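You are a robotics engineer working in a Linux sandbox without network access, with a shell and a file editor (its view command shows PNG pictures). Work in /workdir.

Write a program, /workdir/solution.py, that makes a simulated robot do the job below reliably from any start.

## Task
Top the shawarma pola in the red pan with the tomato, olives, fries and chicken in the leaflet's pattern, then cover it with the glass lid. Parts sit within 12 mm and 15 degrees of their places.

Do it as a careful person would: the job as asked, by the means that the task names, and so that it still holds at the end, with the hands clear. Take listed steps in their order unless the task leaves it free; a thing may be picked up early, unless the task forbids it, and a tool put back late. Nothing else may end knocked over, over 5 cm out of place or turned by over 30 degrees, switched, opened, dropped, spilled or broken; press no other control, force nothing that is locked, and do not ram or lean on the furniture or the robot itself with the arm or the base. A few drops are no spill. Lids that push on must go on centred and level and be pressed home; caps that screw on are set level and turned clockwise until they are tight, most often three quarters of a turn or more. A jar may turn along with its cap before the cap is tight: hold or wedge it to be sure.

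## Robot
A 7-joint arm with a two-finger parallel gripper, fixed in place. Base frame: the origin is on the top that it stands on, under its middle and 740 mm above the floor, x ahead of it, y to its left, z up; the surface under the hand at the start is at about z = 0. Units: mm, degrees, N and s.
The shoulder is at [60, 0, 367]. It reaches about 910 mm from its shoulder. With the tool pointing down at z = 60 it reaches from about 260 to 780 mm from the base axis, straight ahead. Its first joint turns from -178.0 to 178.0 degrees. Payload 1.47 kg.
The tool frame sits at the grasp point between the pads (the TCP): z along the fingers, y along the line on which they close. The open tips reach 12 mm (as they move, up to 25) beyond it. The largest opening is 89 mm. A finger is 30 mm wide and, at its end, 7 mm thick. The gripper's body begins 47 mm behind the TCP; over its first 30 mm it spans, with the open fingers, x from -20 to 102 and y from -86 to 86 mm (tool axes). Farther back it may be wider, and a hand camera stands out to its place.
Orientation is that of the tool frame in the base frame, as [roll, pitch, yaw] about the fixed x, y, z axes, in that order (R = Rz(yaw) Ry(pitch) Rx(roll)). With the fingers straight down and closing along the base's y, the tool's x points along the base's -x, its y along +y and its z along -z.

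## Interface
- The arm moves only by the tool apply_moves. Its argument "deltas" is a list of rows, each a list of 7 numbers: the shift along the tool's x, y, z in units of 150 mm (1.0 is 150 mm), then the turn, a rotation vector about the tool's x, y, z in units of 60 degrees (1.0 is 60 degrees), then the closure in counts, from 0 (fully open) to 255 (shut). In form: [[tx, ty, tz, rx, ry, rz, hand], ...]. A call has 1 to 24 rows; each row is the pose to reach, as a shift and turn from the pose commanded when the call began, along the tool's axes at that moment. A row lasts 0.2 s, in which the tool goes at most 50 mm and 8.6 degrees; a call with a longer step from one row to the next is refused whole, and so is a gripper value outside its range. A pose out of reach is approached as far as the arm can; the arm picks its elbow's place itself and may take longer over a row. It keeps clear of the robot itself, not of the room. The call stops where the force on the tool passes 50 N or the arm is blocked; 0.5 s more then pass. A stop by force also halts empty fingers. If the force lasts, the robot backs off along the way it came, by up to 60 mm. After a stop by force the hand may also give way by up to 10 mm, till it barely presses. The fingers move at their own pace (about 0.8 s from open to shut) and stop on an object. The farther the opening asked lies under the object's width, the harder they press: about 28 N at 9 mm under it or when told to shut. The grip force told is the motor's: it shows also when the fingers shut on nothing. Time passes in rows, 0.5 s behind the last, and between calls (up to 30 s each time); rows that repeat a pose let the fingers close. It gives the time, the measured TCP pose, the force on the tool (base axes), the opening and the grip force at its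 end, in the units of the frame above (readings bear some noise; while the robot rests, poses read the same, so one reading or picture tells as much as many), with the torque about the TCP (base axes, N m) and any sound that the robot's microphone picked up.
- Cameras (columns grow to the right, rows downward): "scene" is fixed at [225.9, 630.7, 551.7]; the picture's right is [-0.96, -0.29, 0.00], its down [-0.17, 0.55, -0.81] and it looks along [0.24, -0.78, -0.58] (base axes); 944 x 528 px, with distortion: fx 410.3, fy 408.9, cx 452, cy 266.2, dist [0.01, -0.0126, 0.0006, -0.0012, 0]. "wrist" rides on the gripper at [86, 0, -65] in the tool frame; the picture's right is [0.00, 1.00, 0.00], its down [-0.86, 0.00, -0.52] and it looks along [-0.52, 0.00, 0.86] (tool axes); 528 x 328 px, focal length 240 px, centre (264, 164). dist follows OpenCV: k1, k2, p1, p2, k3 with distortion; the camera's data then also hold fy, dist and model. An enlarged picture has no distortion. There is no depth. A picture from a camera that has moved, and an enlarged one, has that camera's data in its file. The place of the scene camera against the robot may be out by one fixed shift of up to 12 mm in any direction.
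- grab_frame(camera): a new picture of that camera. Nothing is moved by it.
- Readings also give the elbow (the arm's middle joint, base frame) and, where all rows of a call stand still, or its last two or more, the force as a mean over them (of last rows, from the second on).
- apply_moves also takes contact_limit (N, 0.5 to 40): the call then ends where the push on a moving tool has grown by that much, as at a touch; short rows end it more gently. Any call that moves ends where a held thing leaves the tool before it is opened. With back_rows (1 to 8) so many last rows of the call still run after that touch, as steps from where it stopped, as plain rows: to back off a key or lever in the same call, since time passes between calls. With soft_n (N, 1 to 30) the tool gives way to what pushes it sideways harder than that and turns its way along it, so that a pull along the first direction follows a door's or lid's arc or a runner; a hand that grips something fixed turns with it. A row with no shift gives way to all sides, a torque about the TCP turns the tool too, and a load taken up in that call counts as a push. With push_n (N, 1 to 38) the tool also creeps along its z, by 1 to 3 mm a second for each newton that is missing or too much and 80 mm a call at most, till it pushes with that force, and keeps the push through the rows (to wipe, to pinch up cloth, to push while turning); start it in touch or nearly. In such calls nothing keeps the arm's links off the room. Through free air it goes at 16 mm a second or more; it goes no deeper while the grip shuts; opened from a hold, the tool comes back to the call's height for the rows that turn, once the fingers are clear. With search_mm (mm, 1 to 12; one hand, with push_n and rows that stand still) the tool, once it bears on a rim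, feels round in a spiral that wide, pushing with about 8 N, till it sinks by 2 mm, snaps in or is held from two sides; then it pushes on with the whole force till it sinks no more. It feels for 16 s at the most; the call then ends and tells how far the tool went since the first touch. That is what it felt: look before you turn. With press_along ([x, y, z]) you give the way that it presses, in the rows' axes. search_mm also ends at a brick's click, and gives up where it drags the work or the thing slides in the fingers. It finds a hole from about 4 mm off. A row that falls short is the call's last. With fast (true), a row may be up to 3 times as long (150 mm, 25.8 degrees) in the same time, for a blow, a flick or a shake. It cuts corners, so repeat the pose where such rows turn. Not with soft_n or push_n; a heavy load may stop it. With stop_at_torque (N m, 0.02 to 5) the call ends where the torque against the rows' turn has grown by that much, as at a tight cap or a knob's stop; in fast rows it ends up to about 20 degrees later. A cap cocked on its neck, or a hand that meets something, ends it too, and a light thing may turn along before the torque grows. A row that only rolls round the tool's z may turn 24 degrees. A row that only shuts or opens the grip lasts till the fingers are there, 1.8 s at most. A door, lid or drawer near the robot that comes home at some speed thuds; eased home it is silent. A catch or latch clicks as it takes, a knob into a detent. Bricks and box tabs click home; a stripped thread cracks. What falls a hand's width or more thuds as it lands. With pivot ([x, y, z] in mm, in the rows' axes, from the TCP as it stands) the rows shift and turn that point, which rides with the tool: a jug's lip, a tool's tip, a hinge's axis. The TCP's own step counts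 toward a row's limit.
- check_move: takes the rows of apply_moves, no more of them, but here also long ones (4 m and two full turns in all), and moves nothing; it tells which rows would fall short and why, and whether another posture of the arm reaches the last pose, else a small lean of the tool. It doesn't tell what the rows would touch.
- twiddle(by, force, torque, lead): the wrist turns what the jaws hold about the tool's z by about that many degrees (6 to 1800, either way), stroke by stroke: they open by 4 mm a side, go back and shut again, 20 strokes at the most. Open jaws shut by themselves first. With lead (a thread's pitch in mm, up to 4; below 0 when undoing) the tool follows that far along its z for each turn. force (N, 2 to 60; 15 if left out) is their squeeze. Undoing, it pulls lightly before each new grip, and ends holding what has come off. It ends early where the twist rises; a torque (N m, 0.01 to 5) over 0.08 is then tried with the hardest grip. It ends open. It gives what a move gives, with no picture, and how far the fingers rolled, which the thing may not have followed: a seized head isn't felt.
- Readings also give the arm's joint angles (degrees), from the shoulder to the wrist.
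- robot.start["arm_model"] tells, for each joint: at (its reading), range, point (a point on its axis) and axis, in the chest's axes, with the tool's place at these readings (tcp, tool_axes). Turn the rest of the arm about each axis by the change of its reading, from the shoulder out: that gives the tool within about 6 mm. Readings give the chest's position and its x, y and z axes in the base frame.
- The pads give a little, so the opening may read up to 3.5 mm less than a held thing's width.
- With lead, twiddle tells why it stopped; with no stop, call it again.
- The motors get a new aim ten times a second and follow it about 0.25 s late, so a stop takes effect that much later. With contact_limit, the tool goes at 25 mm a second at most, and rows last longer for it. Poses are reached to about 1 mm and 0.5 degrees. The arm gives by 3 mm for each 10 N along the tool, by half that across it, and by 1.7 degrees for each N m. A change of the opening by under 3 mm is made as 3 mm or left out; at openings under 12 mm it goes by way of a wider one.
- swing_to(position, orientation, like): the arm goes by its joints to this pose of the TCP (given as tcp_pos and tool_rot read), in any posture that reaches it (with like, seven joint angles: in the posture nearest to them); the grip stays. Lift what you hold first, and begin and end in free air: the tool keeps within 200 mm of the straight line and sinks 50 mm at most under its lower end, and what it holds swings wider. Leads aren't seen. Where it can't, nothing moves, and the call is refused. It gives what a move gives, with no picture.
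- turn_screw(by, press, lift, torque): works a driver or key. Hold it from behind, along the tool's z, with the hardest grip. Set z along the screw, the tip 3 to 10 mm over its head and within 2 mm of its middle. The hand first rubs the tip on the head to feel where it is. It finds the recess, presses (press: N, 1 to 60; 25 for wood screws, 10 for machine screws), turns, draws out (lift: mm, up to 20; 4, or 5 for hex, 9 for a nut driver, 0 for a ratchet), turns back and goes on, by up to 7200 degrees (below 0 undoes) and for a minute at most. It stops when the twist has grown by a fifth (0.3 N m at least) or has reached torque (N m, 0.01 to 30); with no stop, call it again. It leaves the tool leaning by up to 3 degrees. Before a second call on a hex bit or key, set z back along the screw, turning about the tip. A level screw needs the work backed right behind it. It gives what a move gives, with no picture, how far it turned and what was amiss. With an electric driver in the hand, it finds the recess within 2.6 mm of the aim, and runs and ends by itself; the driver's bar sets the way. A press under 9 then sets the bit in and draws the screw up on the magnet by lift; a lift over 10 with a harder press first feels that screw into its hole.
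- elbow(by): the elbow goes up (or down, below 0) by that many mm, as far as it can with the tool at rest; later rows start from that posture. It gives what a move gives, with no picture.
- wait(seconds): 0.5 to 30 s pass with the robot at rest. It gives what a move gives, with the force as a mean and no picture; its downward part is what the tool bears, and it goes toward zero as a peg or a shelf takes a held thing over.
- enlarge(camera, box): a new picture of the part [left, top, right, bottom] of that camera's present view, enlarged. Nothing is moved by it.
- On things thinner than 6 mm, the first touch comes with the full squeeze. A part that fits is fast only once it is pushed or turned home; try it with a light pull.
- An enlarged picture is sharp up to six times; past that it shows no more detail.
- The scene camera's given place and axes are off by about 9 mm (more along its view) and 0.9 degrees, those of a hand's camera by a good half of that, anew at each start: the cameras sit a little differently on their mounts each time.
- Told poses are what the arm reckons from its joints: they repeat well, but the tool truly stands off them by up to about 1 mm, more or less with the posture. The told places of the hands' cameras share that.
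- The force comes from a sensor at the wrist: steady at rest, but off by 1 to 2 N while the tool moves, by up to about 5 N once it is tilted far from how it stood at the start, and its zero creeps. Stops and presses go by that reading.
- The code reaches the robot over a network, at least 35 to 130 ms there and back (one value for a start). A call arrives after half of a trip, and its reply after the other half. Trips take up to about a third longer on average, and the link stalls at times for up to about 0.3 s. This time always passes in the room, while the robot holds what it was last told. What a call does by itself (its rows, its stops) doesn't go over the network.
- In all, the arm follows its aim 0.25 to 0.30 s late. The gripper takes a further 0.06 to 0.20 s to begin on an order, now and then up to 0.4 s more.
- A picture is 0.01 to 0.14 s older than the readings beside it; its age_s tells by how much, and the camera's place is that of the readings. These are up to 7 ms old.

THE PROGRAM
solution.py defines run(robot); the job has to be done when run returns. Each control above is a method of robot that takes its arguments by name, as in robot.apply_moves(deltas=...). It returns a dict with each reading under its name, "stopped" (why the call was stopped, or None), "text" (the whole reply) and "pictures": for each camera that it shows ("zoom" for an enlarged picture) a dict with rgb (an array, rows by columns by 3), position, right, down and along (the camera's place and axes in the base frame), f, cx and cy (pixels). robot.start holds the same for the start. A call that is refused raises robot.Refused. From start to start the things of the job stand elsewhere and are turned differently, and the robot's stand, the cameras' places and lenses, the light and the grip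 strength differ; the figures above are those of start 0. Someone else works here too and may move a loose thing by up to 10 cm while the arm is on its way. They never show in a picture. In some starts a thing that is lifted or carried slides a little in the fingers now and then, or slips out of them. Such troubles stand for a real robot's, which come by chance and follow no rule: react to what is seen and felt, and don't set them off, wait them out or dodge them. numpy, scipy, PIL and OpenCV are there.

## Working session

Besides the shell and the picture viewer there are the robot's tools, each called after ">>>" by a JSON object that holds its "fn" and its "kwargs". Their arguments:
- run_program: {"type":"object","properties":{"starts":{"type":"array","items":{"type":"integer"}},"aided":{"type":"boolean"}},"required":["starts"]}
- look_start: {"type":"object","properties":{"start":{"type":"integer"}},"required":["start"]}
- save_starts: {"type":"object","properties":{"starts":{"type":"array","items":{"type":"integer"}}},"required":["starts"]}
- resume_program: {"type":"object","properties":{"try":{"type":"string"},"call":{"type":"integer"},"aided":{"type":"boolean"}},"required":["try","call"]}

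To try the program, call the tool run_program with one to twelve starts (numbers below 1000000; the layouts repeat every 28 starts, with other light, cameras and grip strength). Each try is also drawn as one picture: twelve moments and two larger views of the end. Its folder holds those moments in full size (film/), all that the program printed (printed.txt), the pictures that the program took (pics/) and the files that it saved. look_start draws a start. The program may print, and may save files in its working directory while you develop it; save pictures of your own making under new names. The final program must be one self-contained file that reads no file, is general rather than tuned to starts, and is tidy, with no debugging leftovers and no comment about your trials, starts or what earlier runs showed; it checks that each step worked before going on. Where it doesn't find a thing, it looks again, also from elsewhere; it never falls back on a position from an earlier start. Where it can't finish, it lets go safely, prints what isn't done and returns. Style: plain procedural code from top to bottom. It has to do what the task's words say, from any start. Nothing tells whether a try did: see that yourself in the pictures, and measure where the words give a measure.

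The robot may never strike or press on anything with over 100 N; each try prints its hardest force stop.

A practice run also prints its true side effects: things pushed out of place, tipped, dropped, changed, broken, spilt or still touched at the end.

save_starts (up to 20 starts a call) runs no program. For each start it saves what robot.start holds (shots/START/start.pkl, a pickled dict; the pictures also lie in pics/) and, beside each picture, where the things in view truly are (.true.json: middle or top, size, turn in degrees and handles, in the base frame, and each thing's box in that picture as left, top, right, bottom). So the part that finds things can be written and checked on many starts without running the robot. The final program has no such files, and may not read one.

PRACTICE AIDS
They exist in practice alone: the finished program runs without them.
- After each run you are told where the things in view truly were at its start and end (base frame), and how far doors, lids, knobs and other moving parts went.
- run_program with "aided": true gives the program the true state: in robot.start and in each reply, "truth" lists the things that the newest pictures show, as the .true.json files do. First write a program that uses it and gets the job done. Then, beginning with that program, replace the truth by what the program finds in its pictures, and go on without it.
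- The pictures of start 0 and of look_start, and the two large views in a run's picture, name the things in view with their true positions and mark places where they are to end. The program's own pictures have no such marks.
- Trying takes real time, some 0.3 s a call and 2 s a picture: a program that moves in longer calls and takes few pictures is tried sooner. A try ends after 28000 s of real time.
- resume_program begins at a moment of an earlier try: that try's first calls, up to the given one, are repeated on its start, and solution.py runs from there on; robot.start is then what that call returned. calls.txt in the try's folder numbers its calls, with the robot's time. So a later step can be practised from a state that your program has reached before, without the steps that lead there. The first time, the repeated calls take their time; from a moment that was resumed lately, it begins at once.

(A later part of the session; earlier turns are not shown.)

View /workdir/tmp/m0.png

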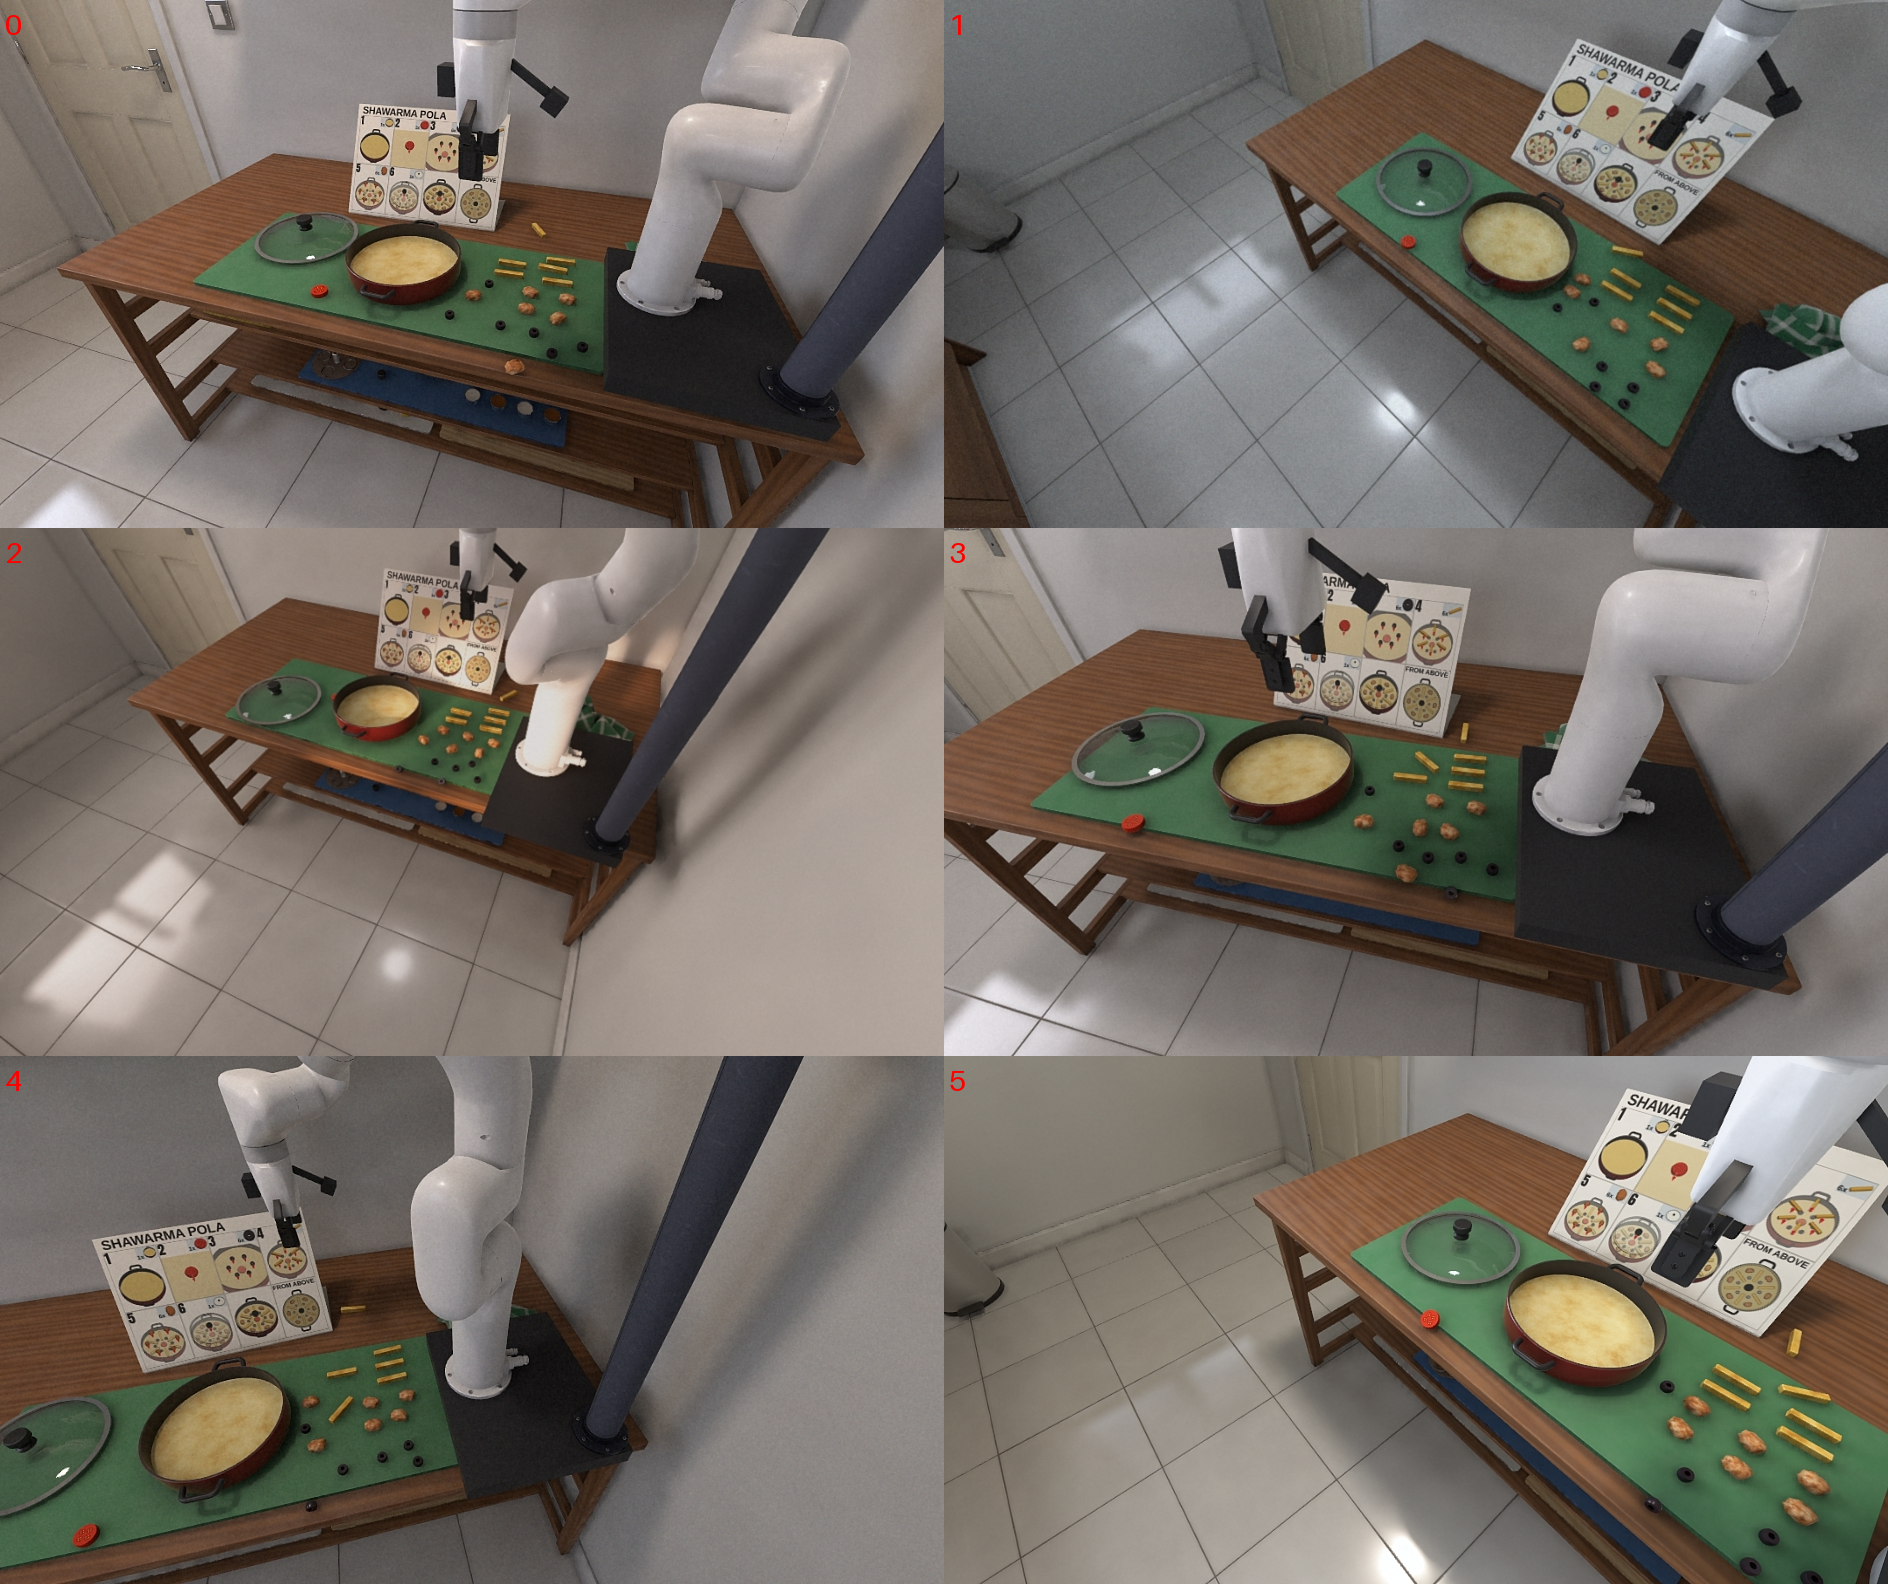

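View /workdir/tmp/m6.png

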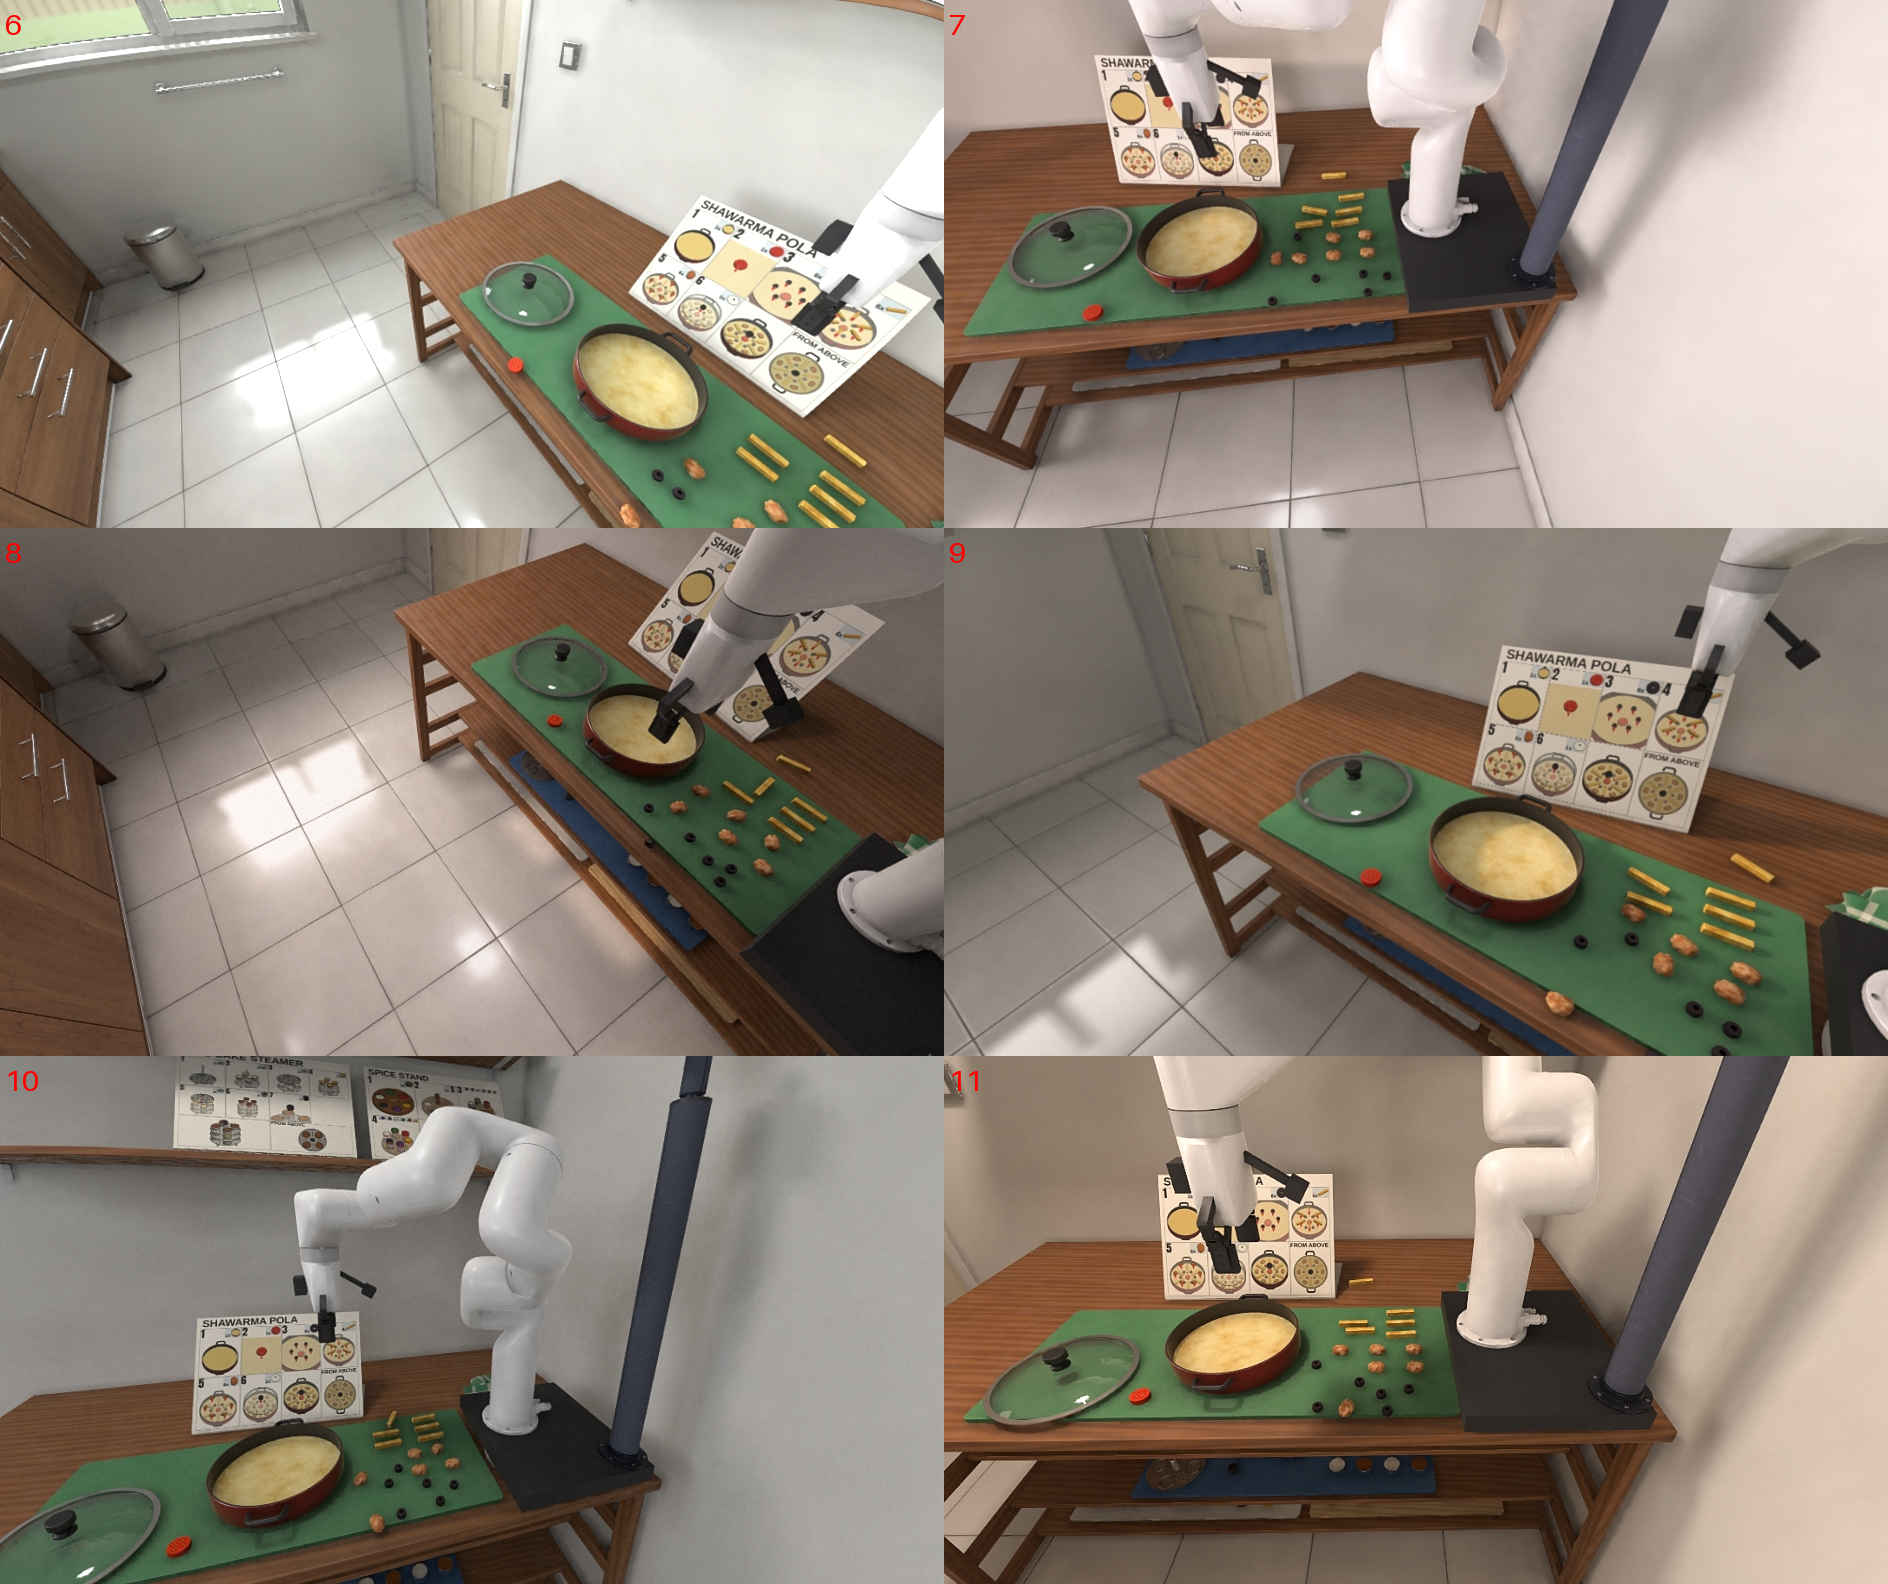

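View /workdir/tmp/m12.png

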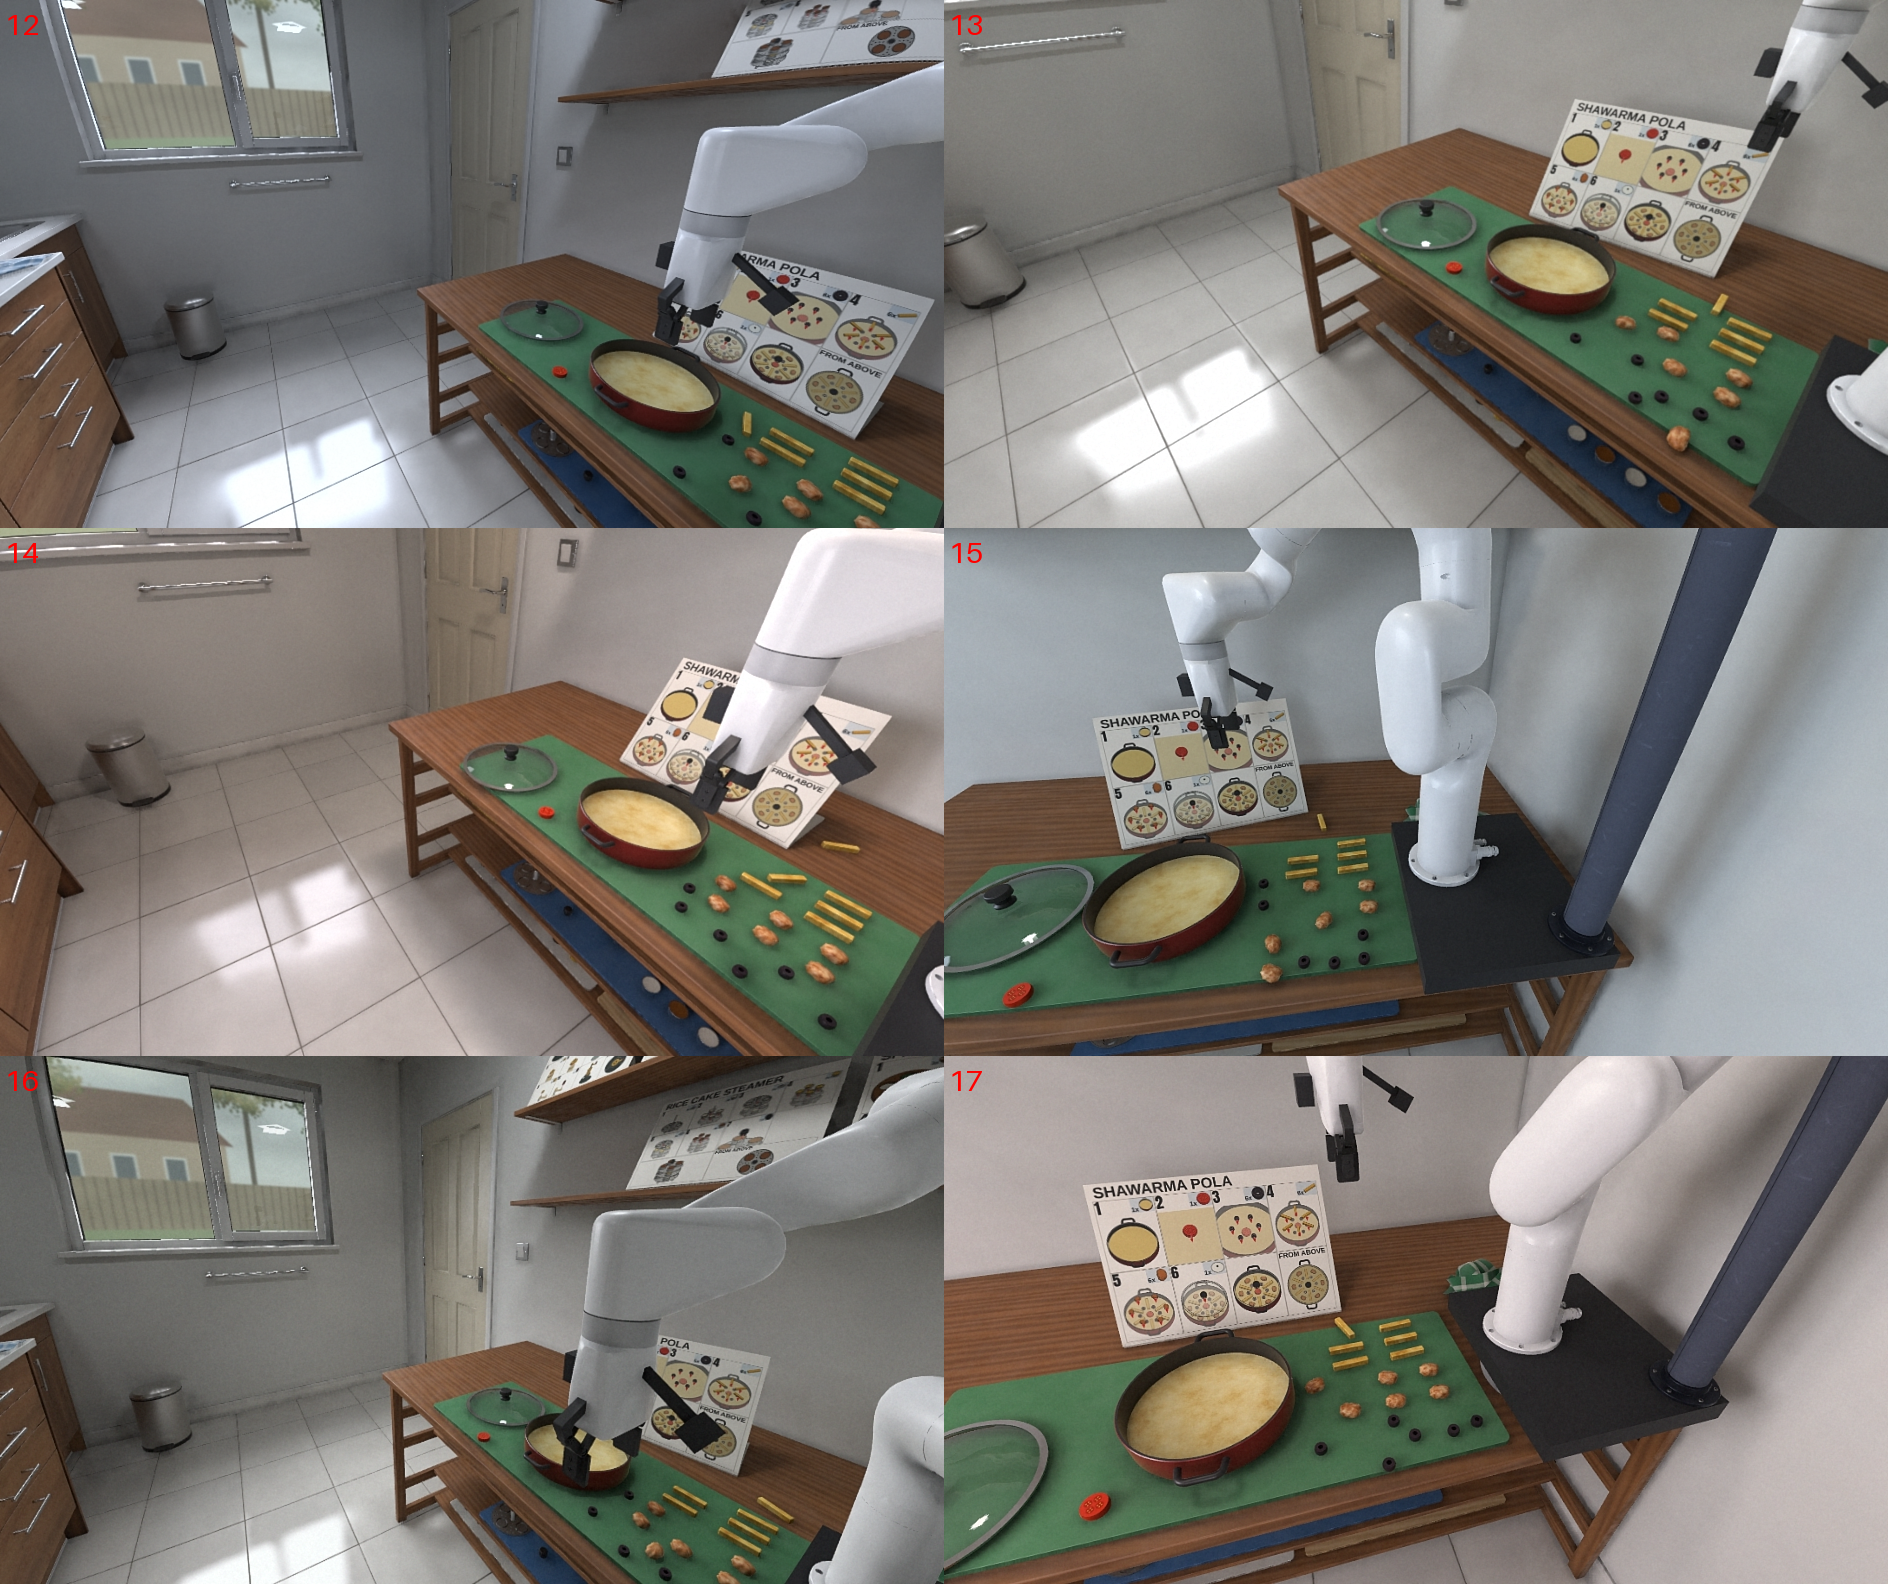

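View /workdir/tmp/m18.png

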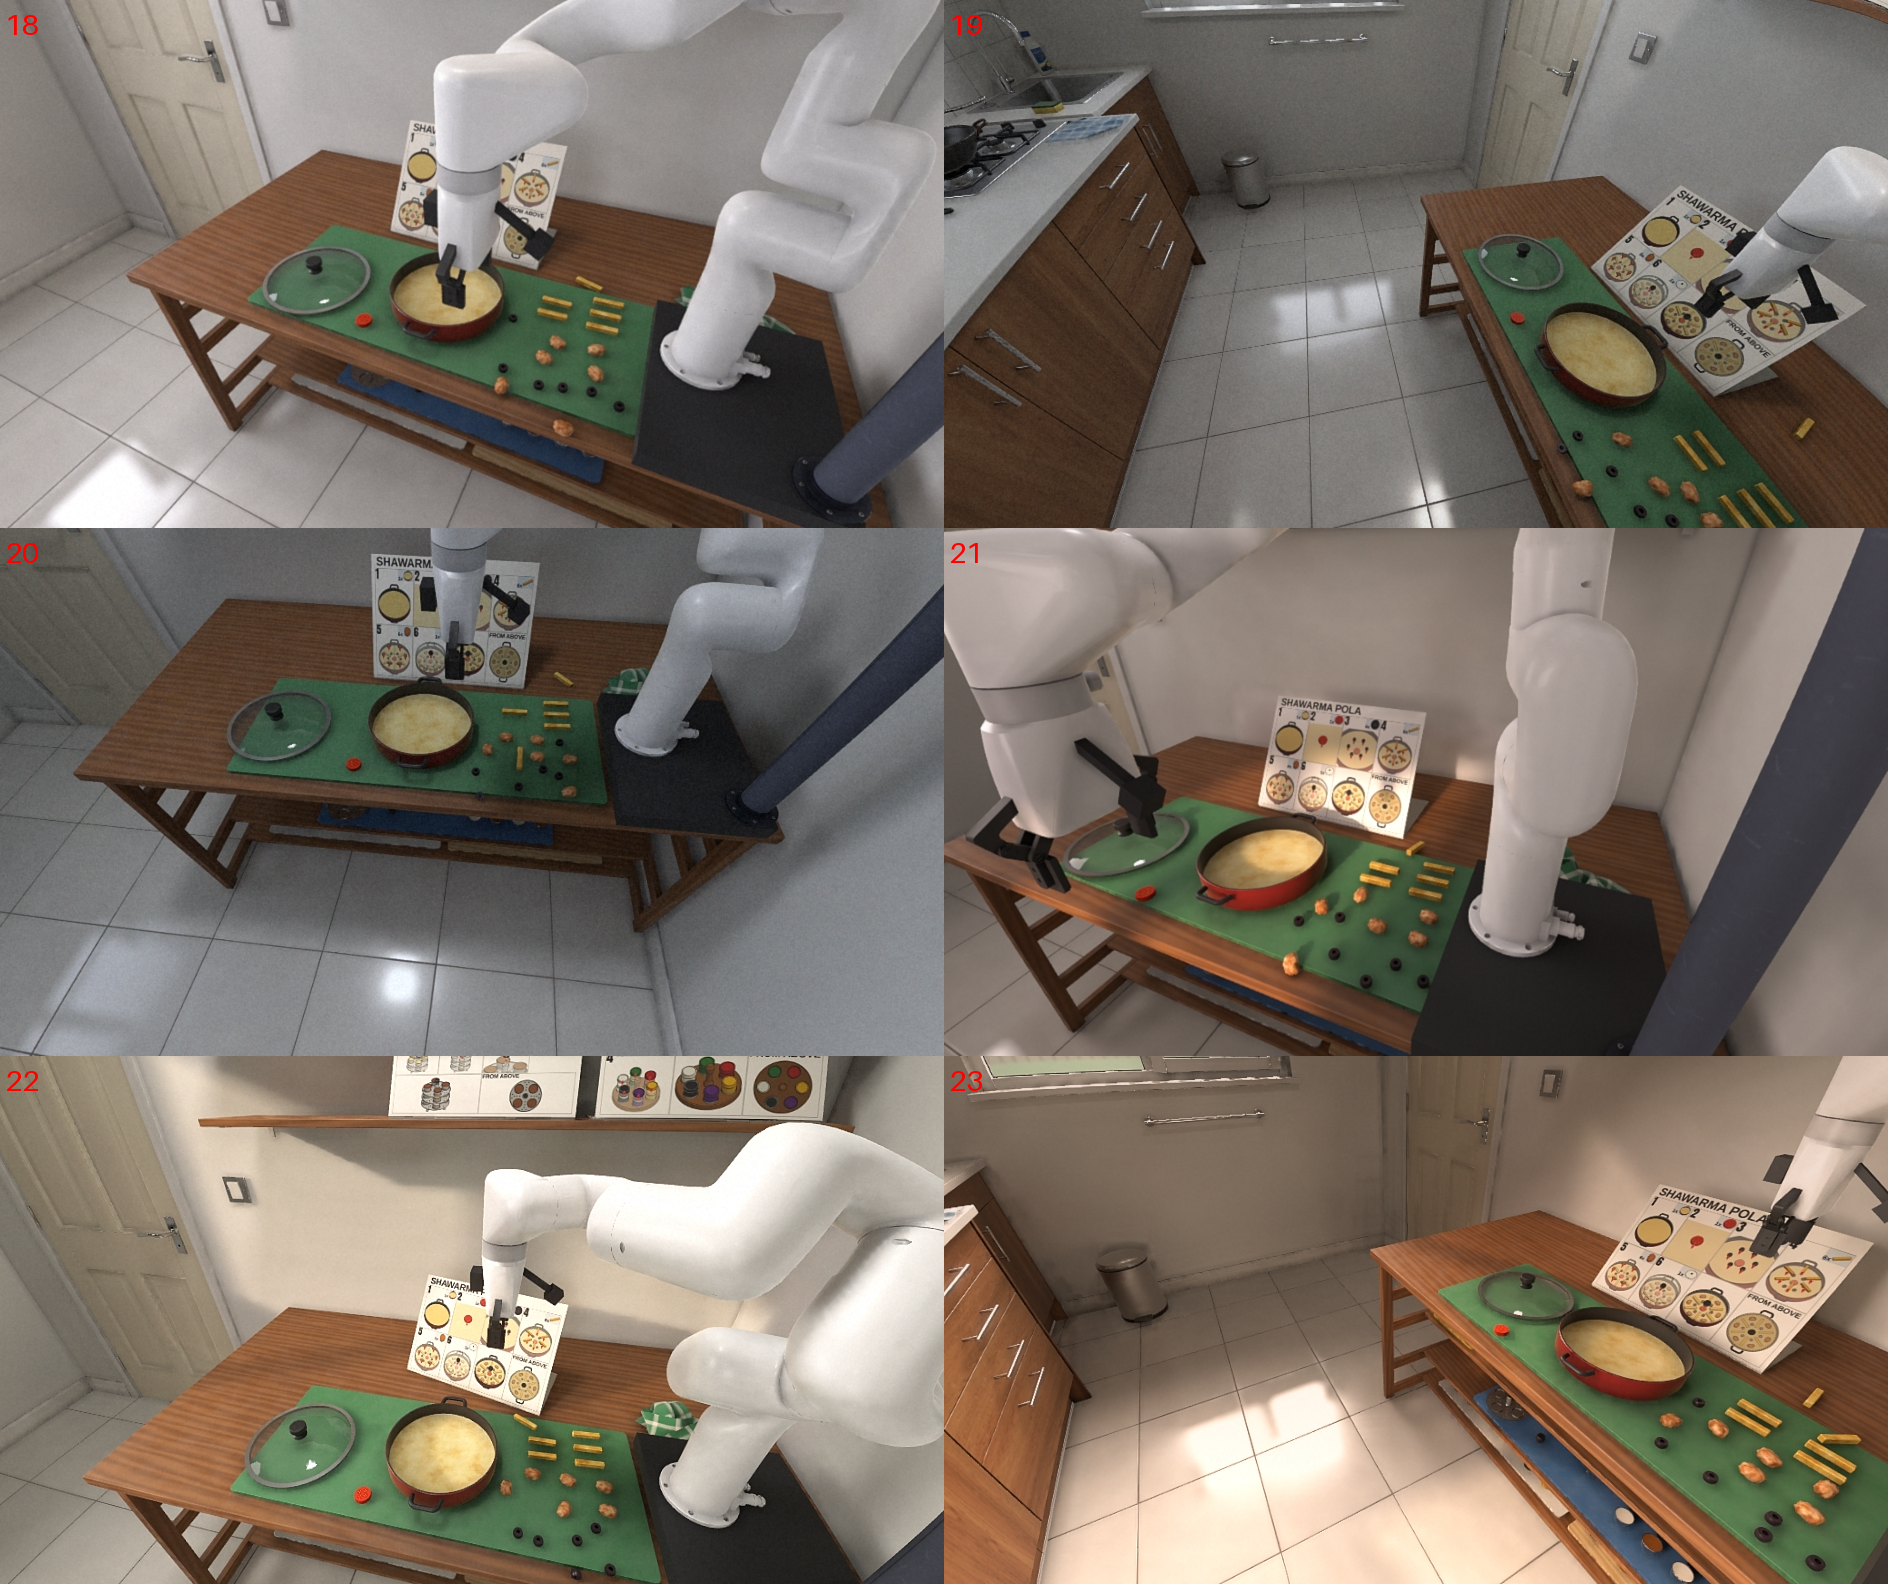

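View /workdir/tmp/m24.png

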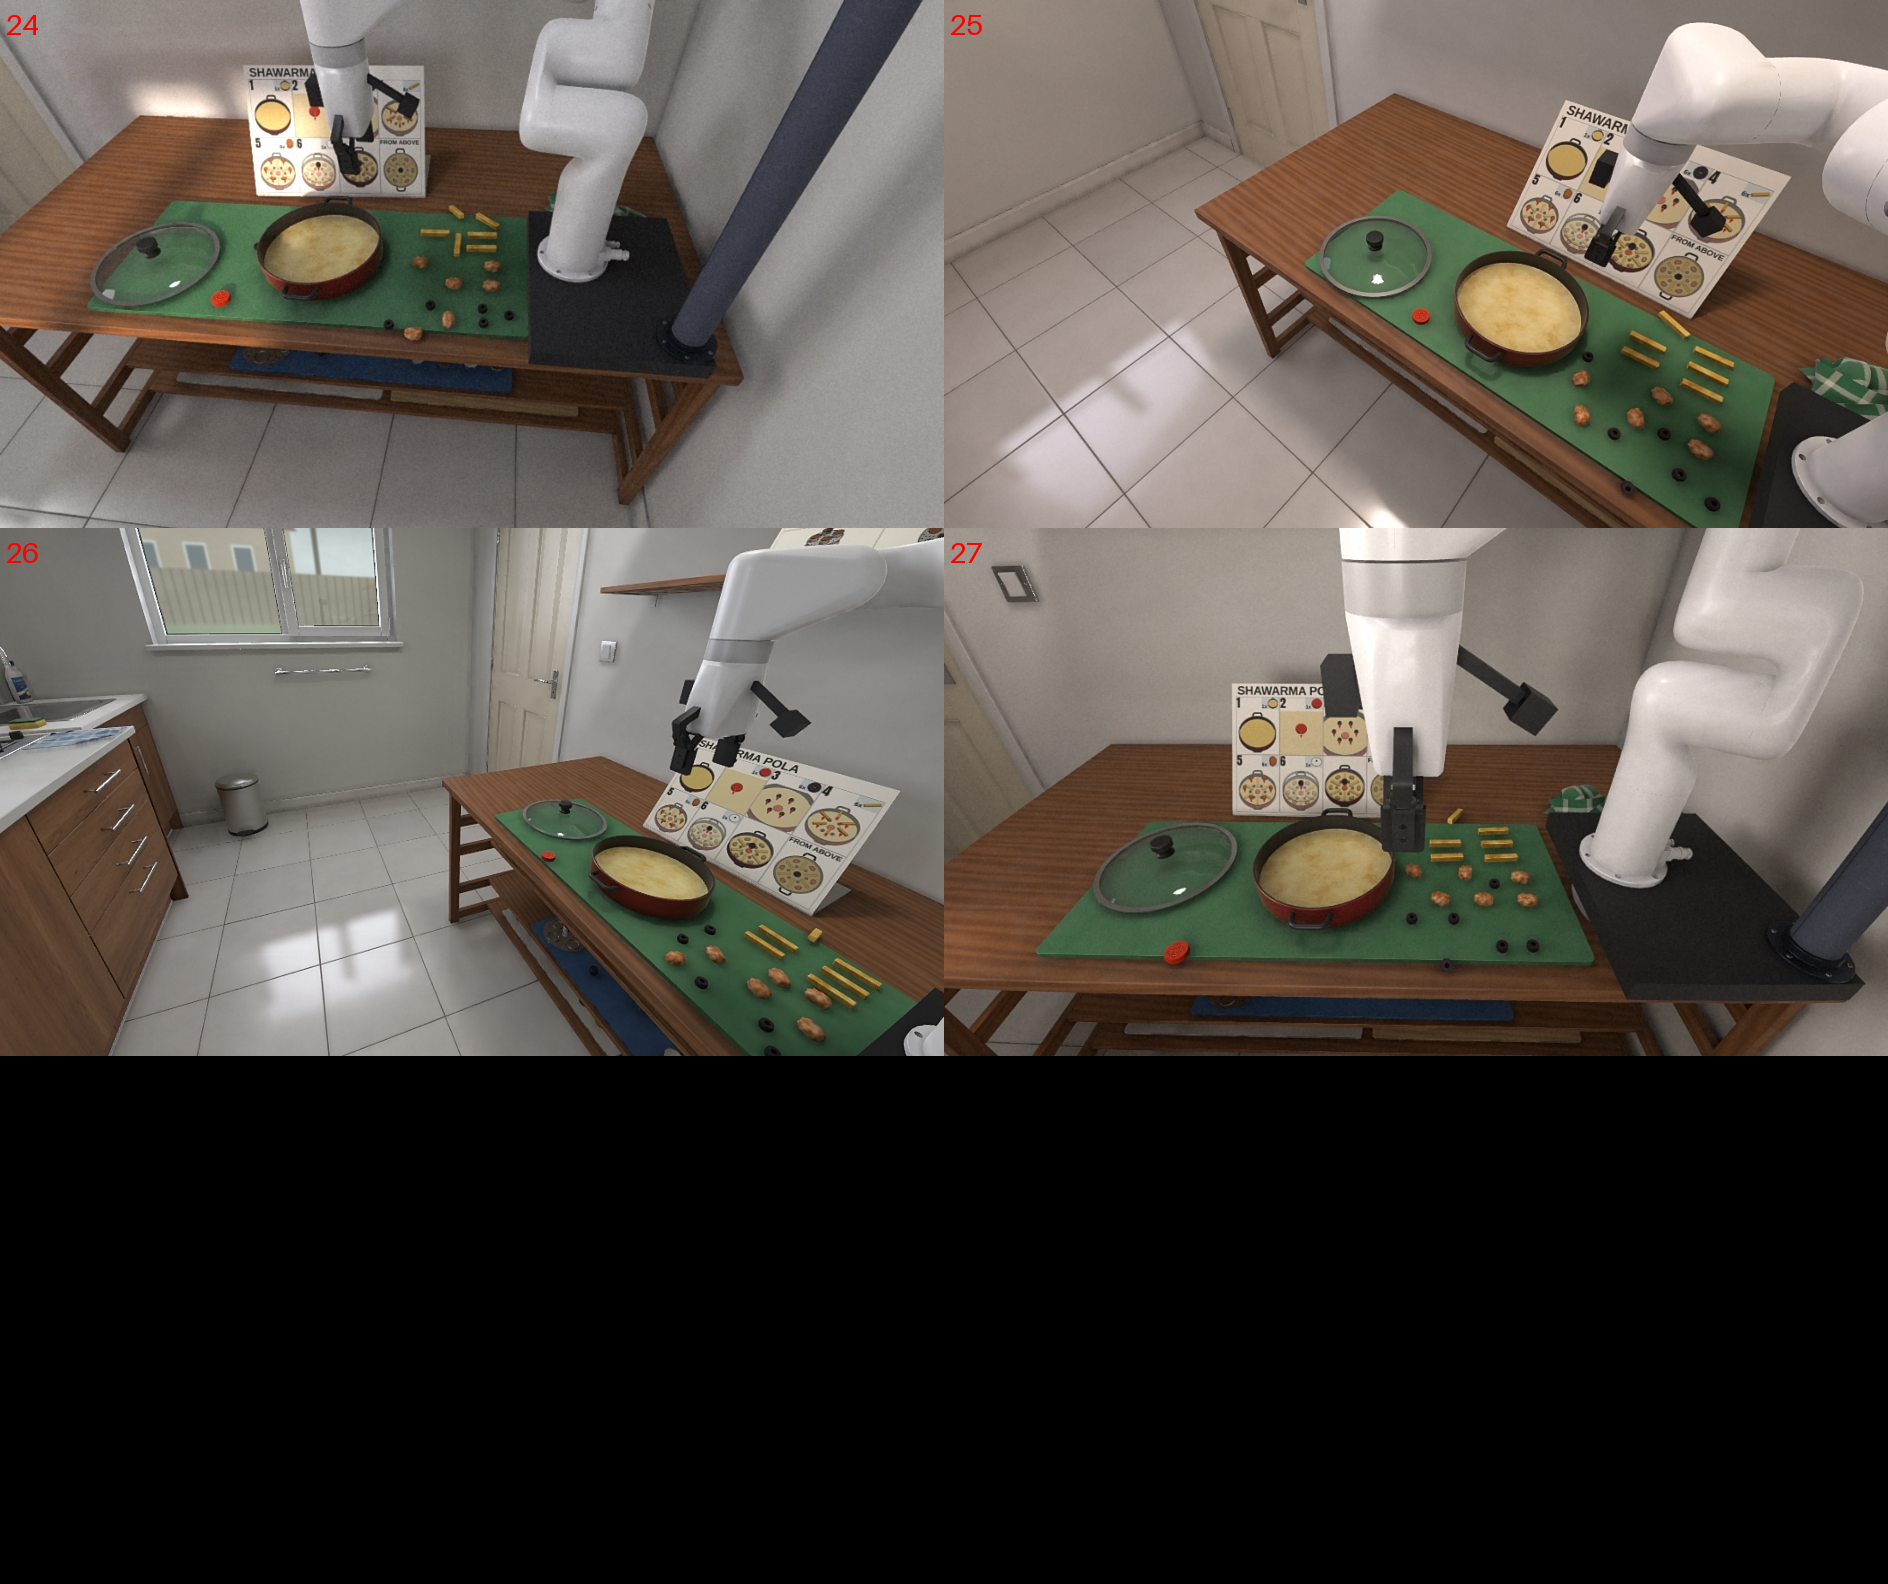

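```bash
cd /workdir; cat > lib0.py <<'EOF'
import numpy as np, pickle
from scipy.spatial.transform import Rotation as Rot
def R_of(rpy): return Rot.from_euler('xyz',rpy,degrees=True).as_matrix()
DOWN=np.array([[-1.,0,0],[0,1,0],[0,0,-1]])
def down(yaw=0,lean=0,az=0):
    # lean: tips lean toward azimuth az
    ax=np.array([np.sin(np.radians(az)),-np.cos(np.radians(az)),0])
    return Rot.from_rotvec(ax*np.radians(lean)).as_matrix()@Rot.from_euler('z',yaw,degrees=True).as_matrix()@DOWN
class A: pass
def init(robot):
    A.r=robot; A.last=robot.start; A.p=np.array(robot.start['tcp_pos'],float); A.R=R_of(robot.start['tool_rot']); A.hand=0
def row(p,R,hand):
    return list(A.R.T@(np.array(p,float)-A.p)/150)+list(np.degrees(Rot.from_matrix(A.R.T@R).as_rotvec())/60)+[hand]
def go(p,R=None,hand=None,step=40,turn=8,**kw):
    p=np.array(p,float); R=A.R if R is None else R; hand=A.hand if hand is None else hand
    p0,R0=A.p.copy(),A.R.copy(); rv=Rot.from_matrix(R0.T@R).as_rotvec()
    n=max(1,int(np.ceil(max(np.linalg.norm(p-p0)/step,np.degrees(np.linalg.norm(rv))/turn))))
    P=[(p0+(p-p0)*k/n,R0@Rot.from_rotvec(rv*k/n).as_matrix()) for k in range(1,n+1)]
    for i in range(0,n,20):
        c=P[i:i+20]
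        r=A.r.apply_moves(deltas=[[float(v) for v in row(a,b,hand)] for a,b in c],**kw)
        A.last=r; A.hand=hand
        A.p,A.R=c[-1]
        if r['stopped'] or np.linalg.norm(np.array(r['tcp_pos'])-A.p)>5:
            print('STOP',r['text']); A.p=np.array(r['tcp_pos'],float); A.R=R_of(r['tool_rot']); break
    return r
def check(p,R):
    return A.r.check_move(deltas=[[float(v) for v in row(p,R,A.hand)]])
EOF
cat lib0.py > solution.py; cat >> solution.py <<'EOF'
import time
def run(robot):
    init(robot)
    print(robot.start.keys()); print(robot.start.get('truth'))
    t=time.time()
    r=go([360,0,343]); print(r['text'], r.keys(), r['pictures'].keys(), time.time()-t)
    for p,R in [([200,0,30],down()),([200,0,30],down(180)),([200,0,30],down(90)),([170,70,20],down(20,15,200)),([900,0,60],down()),([900,0,60],down(0,30,0)),([900,0,60],down(0,45,0)),([780,120,20],down())]:
        print(p, check(p,R)['text'])
    go([300,100,343])
    r=robot.enlarge(camera='scene',box=[340,95,520,235]); print(r['text'])
    go([500,-130,250],down(-90,45,-90))
    r=robot.grab_frame(camera='wrist'); print(r['text'])
    for b in ([0,0,264,164],[264,0,528,164],[0,164,264,328],[264,164,528,328]):
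        r=robot.enlarge(camera='wrist',box=b)
    print(time.time()-t)
EOF
```

```text
(no output)
```

>>> {"fn": "run_program", "kwargs": {"starts": [0], "aided": true}}

```text
start 0: the program ran to its end; ended at 7 s after 17 calls; force stops 0; side effects: none; picture: runs/003_start0/film.png
truly, at the start (base frame, mm): red nonstick pan middle [553.0, -45.0, 38.0], turned -180.0 degrees; glass lid middle [843.0, -108.0, 40.0], turned 91.0 degrees; french fry middle [290.0, -327.0, 6.0], turned 123.0 degrees; chicken piece middle [383.0, 1.0, 18.0], turned -154.0 degrees; olive ring middle [413.0, 70.0, 15.0], turned 0.0 degrees; french fry middle [223.0, -180.0, 16.0], turned -175.0 degrees; chicken piece middle [273.0, -43.0, 18.0], turned 165.0 degrees; olive ring middle [362.0, -50.0, 15.0], turned -62.0 degrees; french fry middle [328.0, -138.0, 16.0], turned -179.0 degrees; chicken piece middle [198.0, -43.0, 18.0], turned 176.0 degrees; olive ring middle [313.0, 70.0, 15.0], turned 0.0 degrees; french fry middle [237.0, -144.0, 16.0], turned 177.0 degrees; chicken piece middle [271.0, 157.0, 8.0], turned -152.0 degrees; olive ring middle [250.0, 71.0, 15.0], turned 160.0 degrees; french fry middle [328.0, -96.0, 16.0], turned -176.0 degrees; chicken piece middle [273.0, 11.0, 18.0], turned -178.0 degrees
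truly, at the end (base frame, mm): red nonstick pan middle [553.0, -45.0, 38.0], turned -180.0 degrees; glass lid middle [843.0, -108.0, 40.0], turned 91.0 degrees; french fry middle [290.0, -327.0, 6.0], turned 123.0 degrees; chicken piece middle [383.0, 1.0, 18.0], turned -154.0 degrees; olive ring middle [413.0, 70.0, 15.0], turned 0.0 degrees; french fry middle [223.0, -180.0, 16.0], turned -175.0 degrees; chicken piece middle [273.0, -43.0, 18.0], turned 165.0 degrees; olive ring middle [362.0, -50.0, 15.0], turned -62.0 degrees; french fry middle [328.0, -138.0, 16.0], turned -179.0 degrees; chicken piece middle [198.0, -43.0, 18.0], turned 176.0 degrees; olive ring middle [313.0, 70.0, 15.0], turned 0.0 degrees; french fry middle [237.0, -144.0, 16.0], turned 177.0 degrees; chicken piece middle [271.0, 157.0, 8.0], turned -152.0 degrees; olive ring middle [250.0, 71.0, 15.0], turned 160.0 degrees; french fry middle [328.0, -96.0, 16.0], turned -176.0 degrees; chicken piece middle [273.0, 11.0, 18.0], turned -178.0 degrees
[64.0, 12.0, 12.0], 'yaw': -176.0, 'tilt': 0, 'foot_top_z': [10.0, 22.0]}, {'name': 'chicken piece', 'centre': [273.0, 11.0, 18.0], 'size': [34.0, 23.0, 16.0], 'yaw': -178.0, 'tilt': 0, 'foot_top_z': [10.0, 26.0]}]
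t: 1.2
tcp_pos: [359.0, -0.2, 342.9]
tool_rot: [179.7, 0.0, 180.0]
force: [0.0, -0.4, 0.0]
ft_torque: [0.05, 0.01, 0.0]
grip_width: 88.9
finger_force: 0.1
joint angles: [60.1, -53.9, -45.1, 142.9, -35.0, 82.7, -145.4]
elbow: [-15.0, -204.9, 569.0]
joints allow a turn about the tool's z of: [360.0, -70.0]
chest position: [-0.2, 0.0, 366.9]
chest axes: [[1.0, 0.0, 0.0], [0.0, 1.0, 0.0], [0.0, 0.0, 1.0]] dict_keys(['stopped', 'text', 't', 'tcp_pos', 'tool_rot', 'force', 'ft_torque', 'grip_width', 'finger_force', 'joint angles', 'elbow', "joints allow a turn about the tool's z of", 'chest position', 'chest axes', 'truth', 'pictures']) dict_keys([]) 2.7513234615325928
[200, 0, 30] would fall short: row 1 (row 1: the arm would meet the robot's body; short by 76.0 mm and 0.0 degrees; no clear posture reaches the last pose from here; it does with the tool turned by [0.0, 30.0, 0.0] degrees about the base axes)
[200, 0, 30] would fall short: row 1 (row 1: joint 2, 7 at its end (1 is at the shoulder); short by 233.0 mm and 119.0 degrees; another posture of the arm reaches the last pose)
[200, 0, 30] would fall short: row 1 (row 1: joint 2, 7 at its end (1 is at the shoulder); short by 153.0 mm and 40.0 degrees; no clear posture reaches the last pose from here; it does with the tool turned by [-21.0, 21.0, 0.0] degrees about the base axes)
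[170, 70, 20] would fall short: row 1 (row 1: the arm would meet the robot's body; short by 71.0 mm and 5.0 degrees; no clear posture reaches the last pose from here; it does with the tool turned by [-27.0, 13.0, 5.0] degrees about the base axes)
[900, 0, 60] would fall short: row 1 (row 1: joint 1, 7 at its end (1 is at the shoulder); short by 130.0 mm and 0.0 degrees; no clear posture reaches the last pose from here)
[900, 0, 60] would fall short: row 1 (row 1: the arm is stretched; short by 19.0 mm and 1.0 degrees; no clear posture reaches the last pose from here)
[900, 0, 60] every row is in reach
[780, 120, 20] would fall short: row 1 (row 1: joint 1 at its end (1 is at the shoulder); short by 19.0 mm and 0.0 degrees; no clear posture reaches the last pose from here; it does with the tool turned by [21.0, -21.0, 0.0] degrees about the base axes)
3.72 times; it has an f, cx and cy of its own
taken
27.748112440109253
```

```bash
cd /workdir; ls runs/003_start0 runs/003_start0/*/; cat runs/003_start0/calls.txt | cut -c1-200; head -c 600 runs/003_start0/printed.txt
```

```text
runs/003_start0:
calls.txt
film
film.png
pics
printed.txt
solution.py

runs/003_start0/film/:
00_0s.png
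01_0s.png
02_0s.png
03_7s.png
04_7s.png
05_7s.png
06_7s.png
07_7s.png
08_7s.png
09_7s.png
10_7s.png
11_7s.png

runs/003_start0/pics/:
000_scene.json
000_scene.png
000_wrist.json
000_wrist.png
011_zoom.json
011_zoom.png
014_wrist.json
014_wrist.png
015_zoom.json
015_zoom.png
016_zoom.json
016_zoom.png
017_zoom.json
017_zoom.png
018_zoom.json
018_zoom.png
1 1.2 s apply_moves
2 1.3 s check_move
3 1.4 s check_move
4 1.5 s check_move
5 1.6 s check_move
6 1.7 s check_move
7 1.8 s check_move
8 1.8 s check_move
9 2.0 s check_move
10 3.2 s apply_moves
11 3.3 s enlarge
12 6.5 s apply_moves
13 6.6 s grab_frame
14 6.8 s enlarge
15 6.9 s enlarge
16 7.0 s enlarge
17 7.1 s enlarge
dict_keys(['stopped', 'text', 't', 'tcp_pos', 'tool_rot', 'force', 'ft_torque', 'grip_width', 'finger_force', 'joint angles', 'elbow', 'chest position', 'chest axes', 'truth', 'pictures', 'arm_model'])
[{'name': 'red nonstick pan', 'centre': [553.0, -45.0, 38.0], 'size': [249.0, 316.0, 55.0], 'yaw': -180.0, 'tilt': 0, 'foot_top_z': [10.0, 65.0]}, {'name': 'glass lid', 'centre': [843.0, -108.0, 40.0], 'size': [249.0, 249.0, 60.0], 'yaw': 91.0, 'tilt': 0, 'foot_top_z': [10.0, 70.0]}, {'name': 'french fry', 'centre': [290.0, -327.0, 6.0], 'size': [64.0, 12.0, 12.0], 'yaw': 123.0, 'tilt': 0, 'foot
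```

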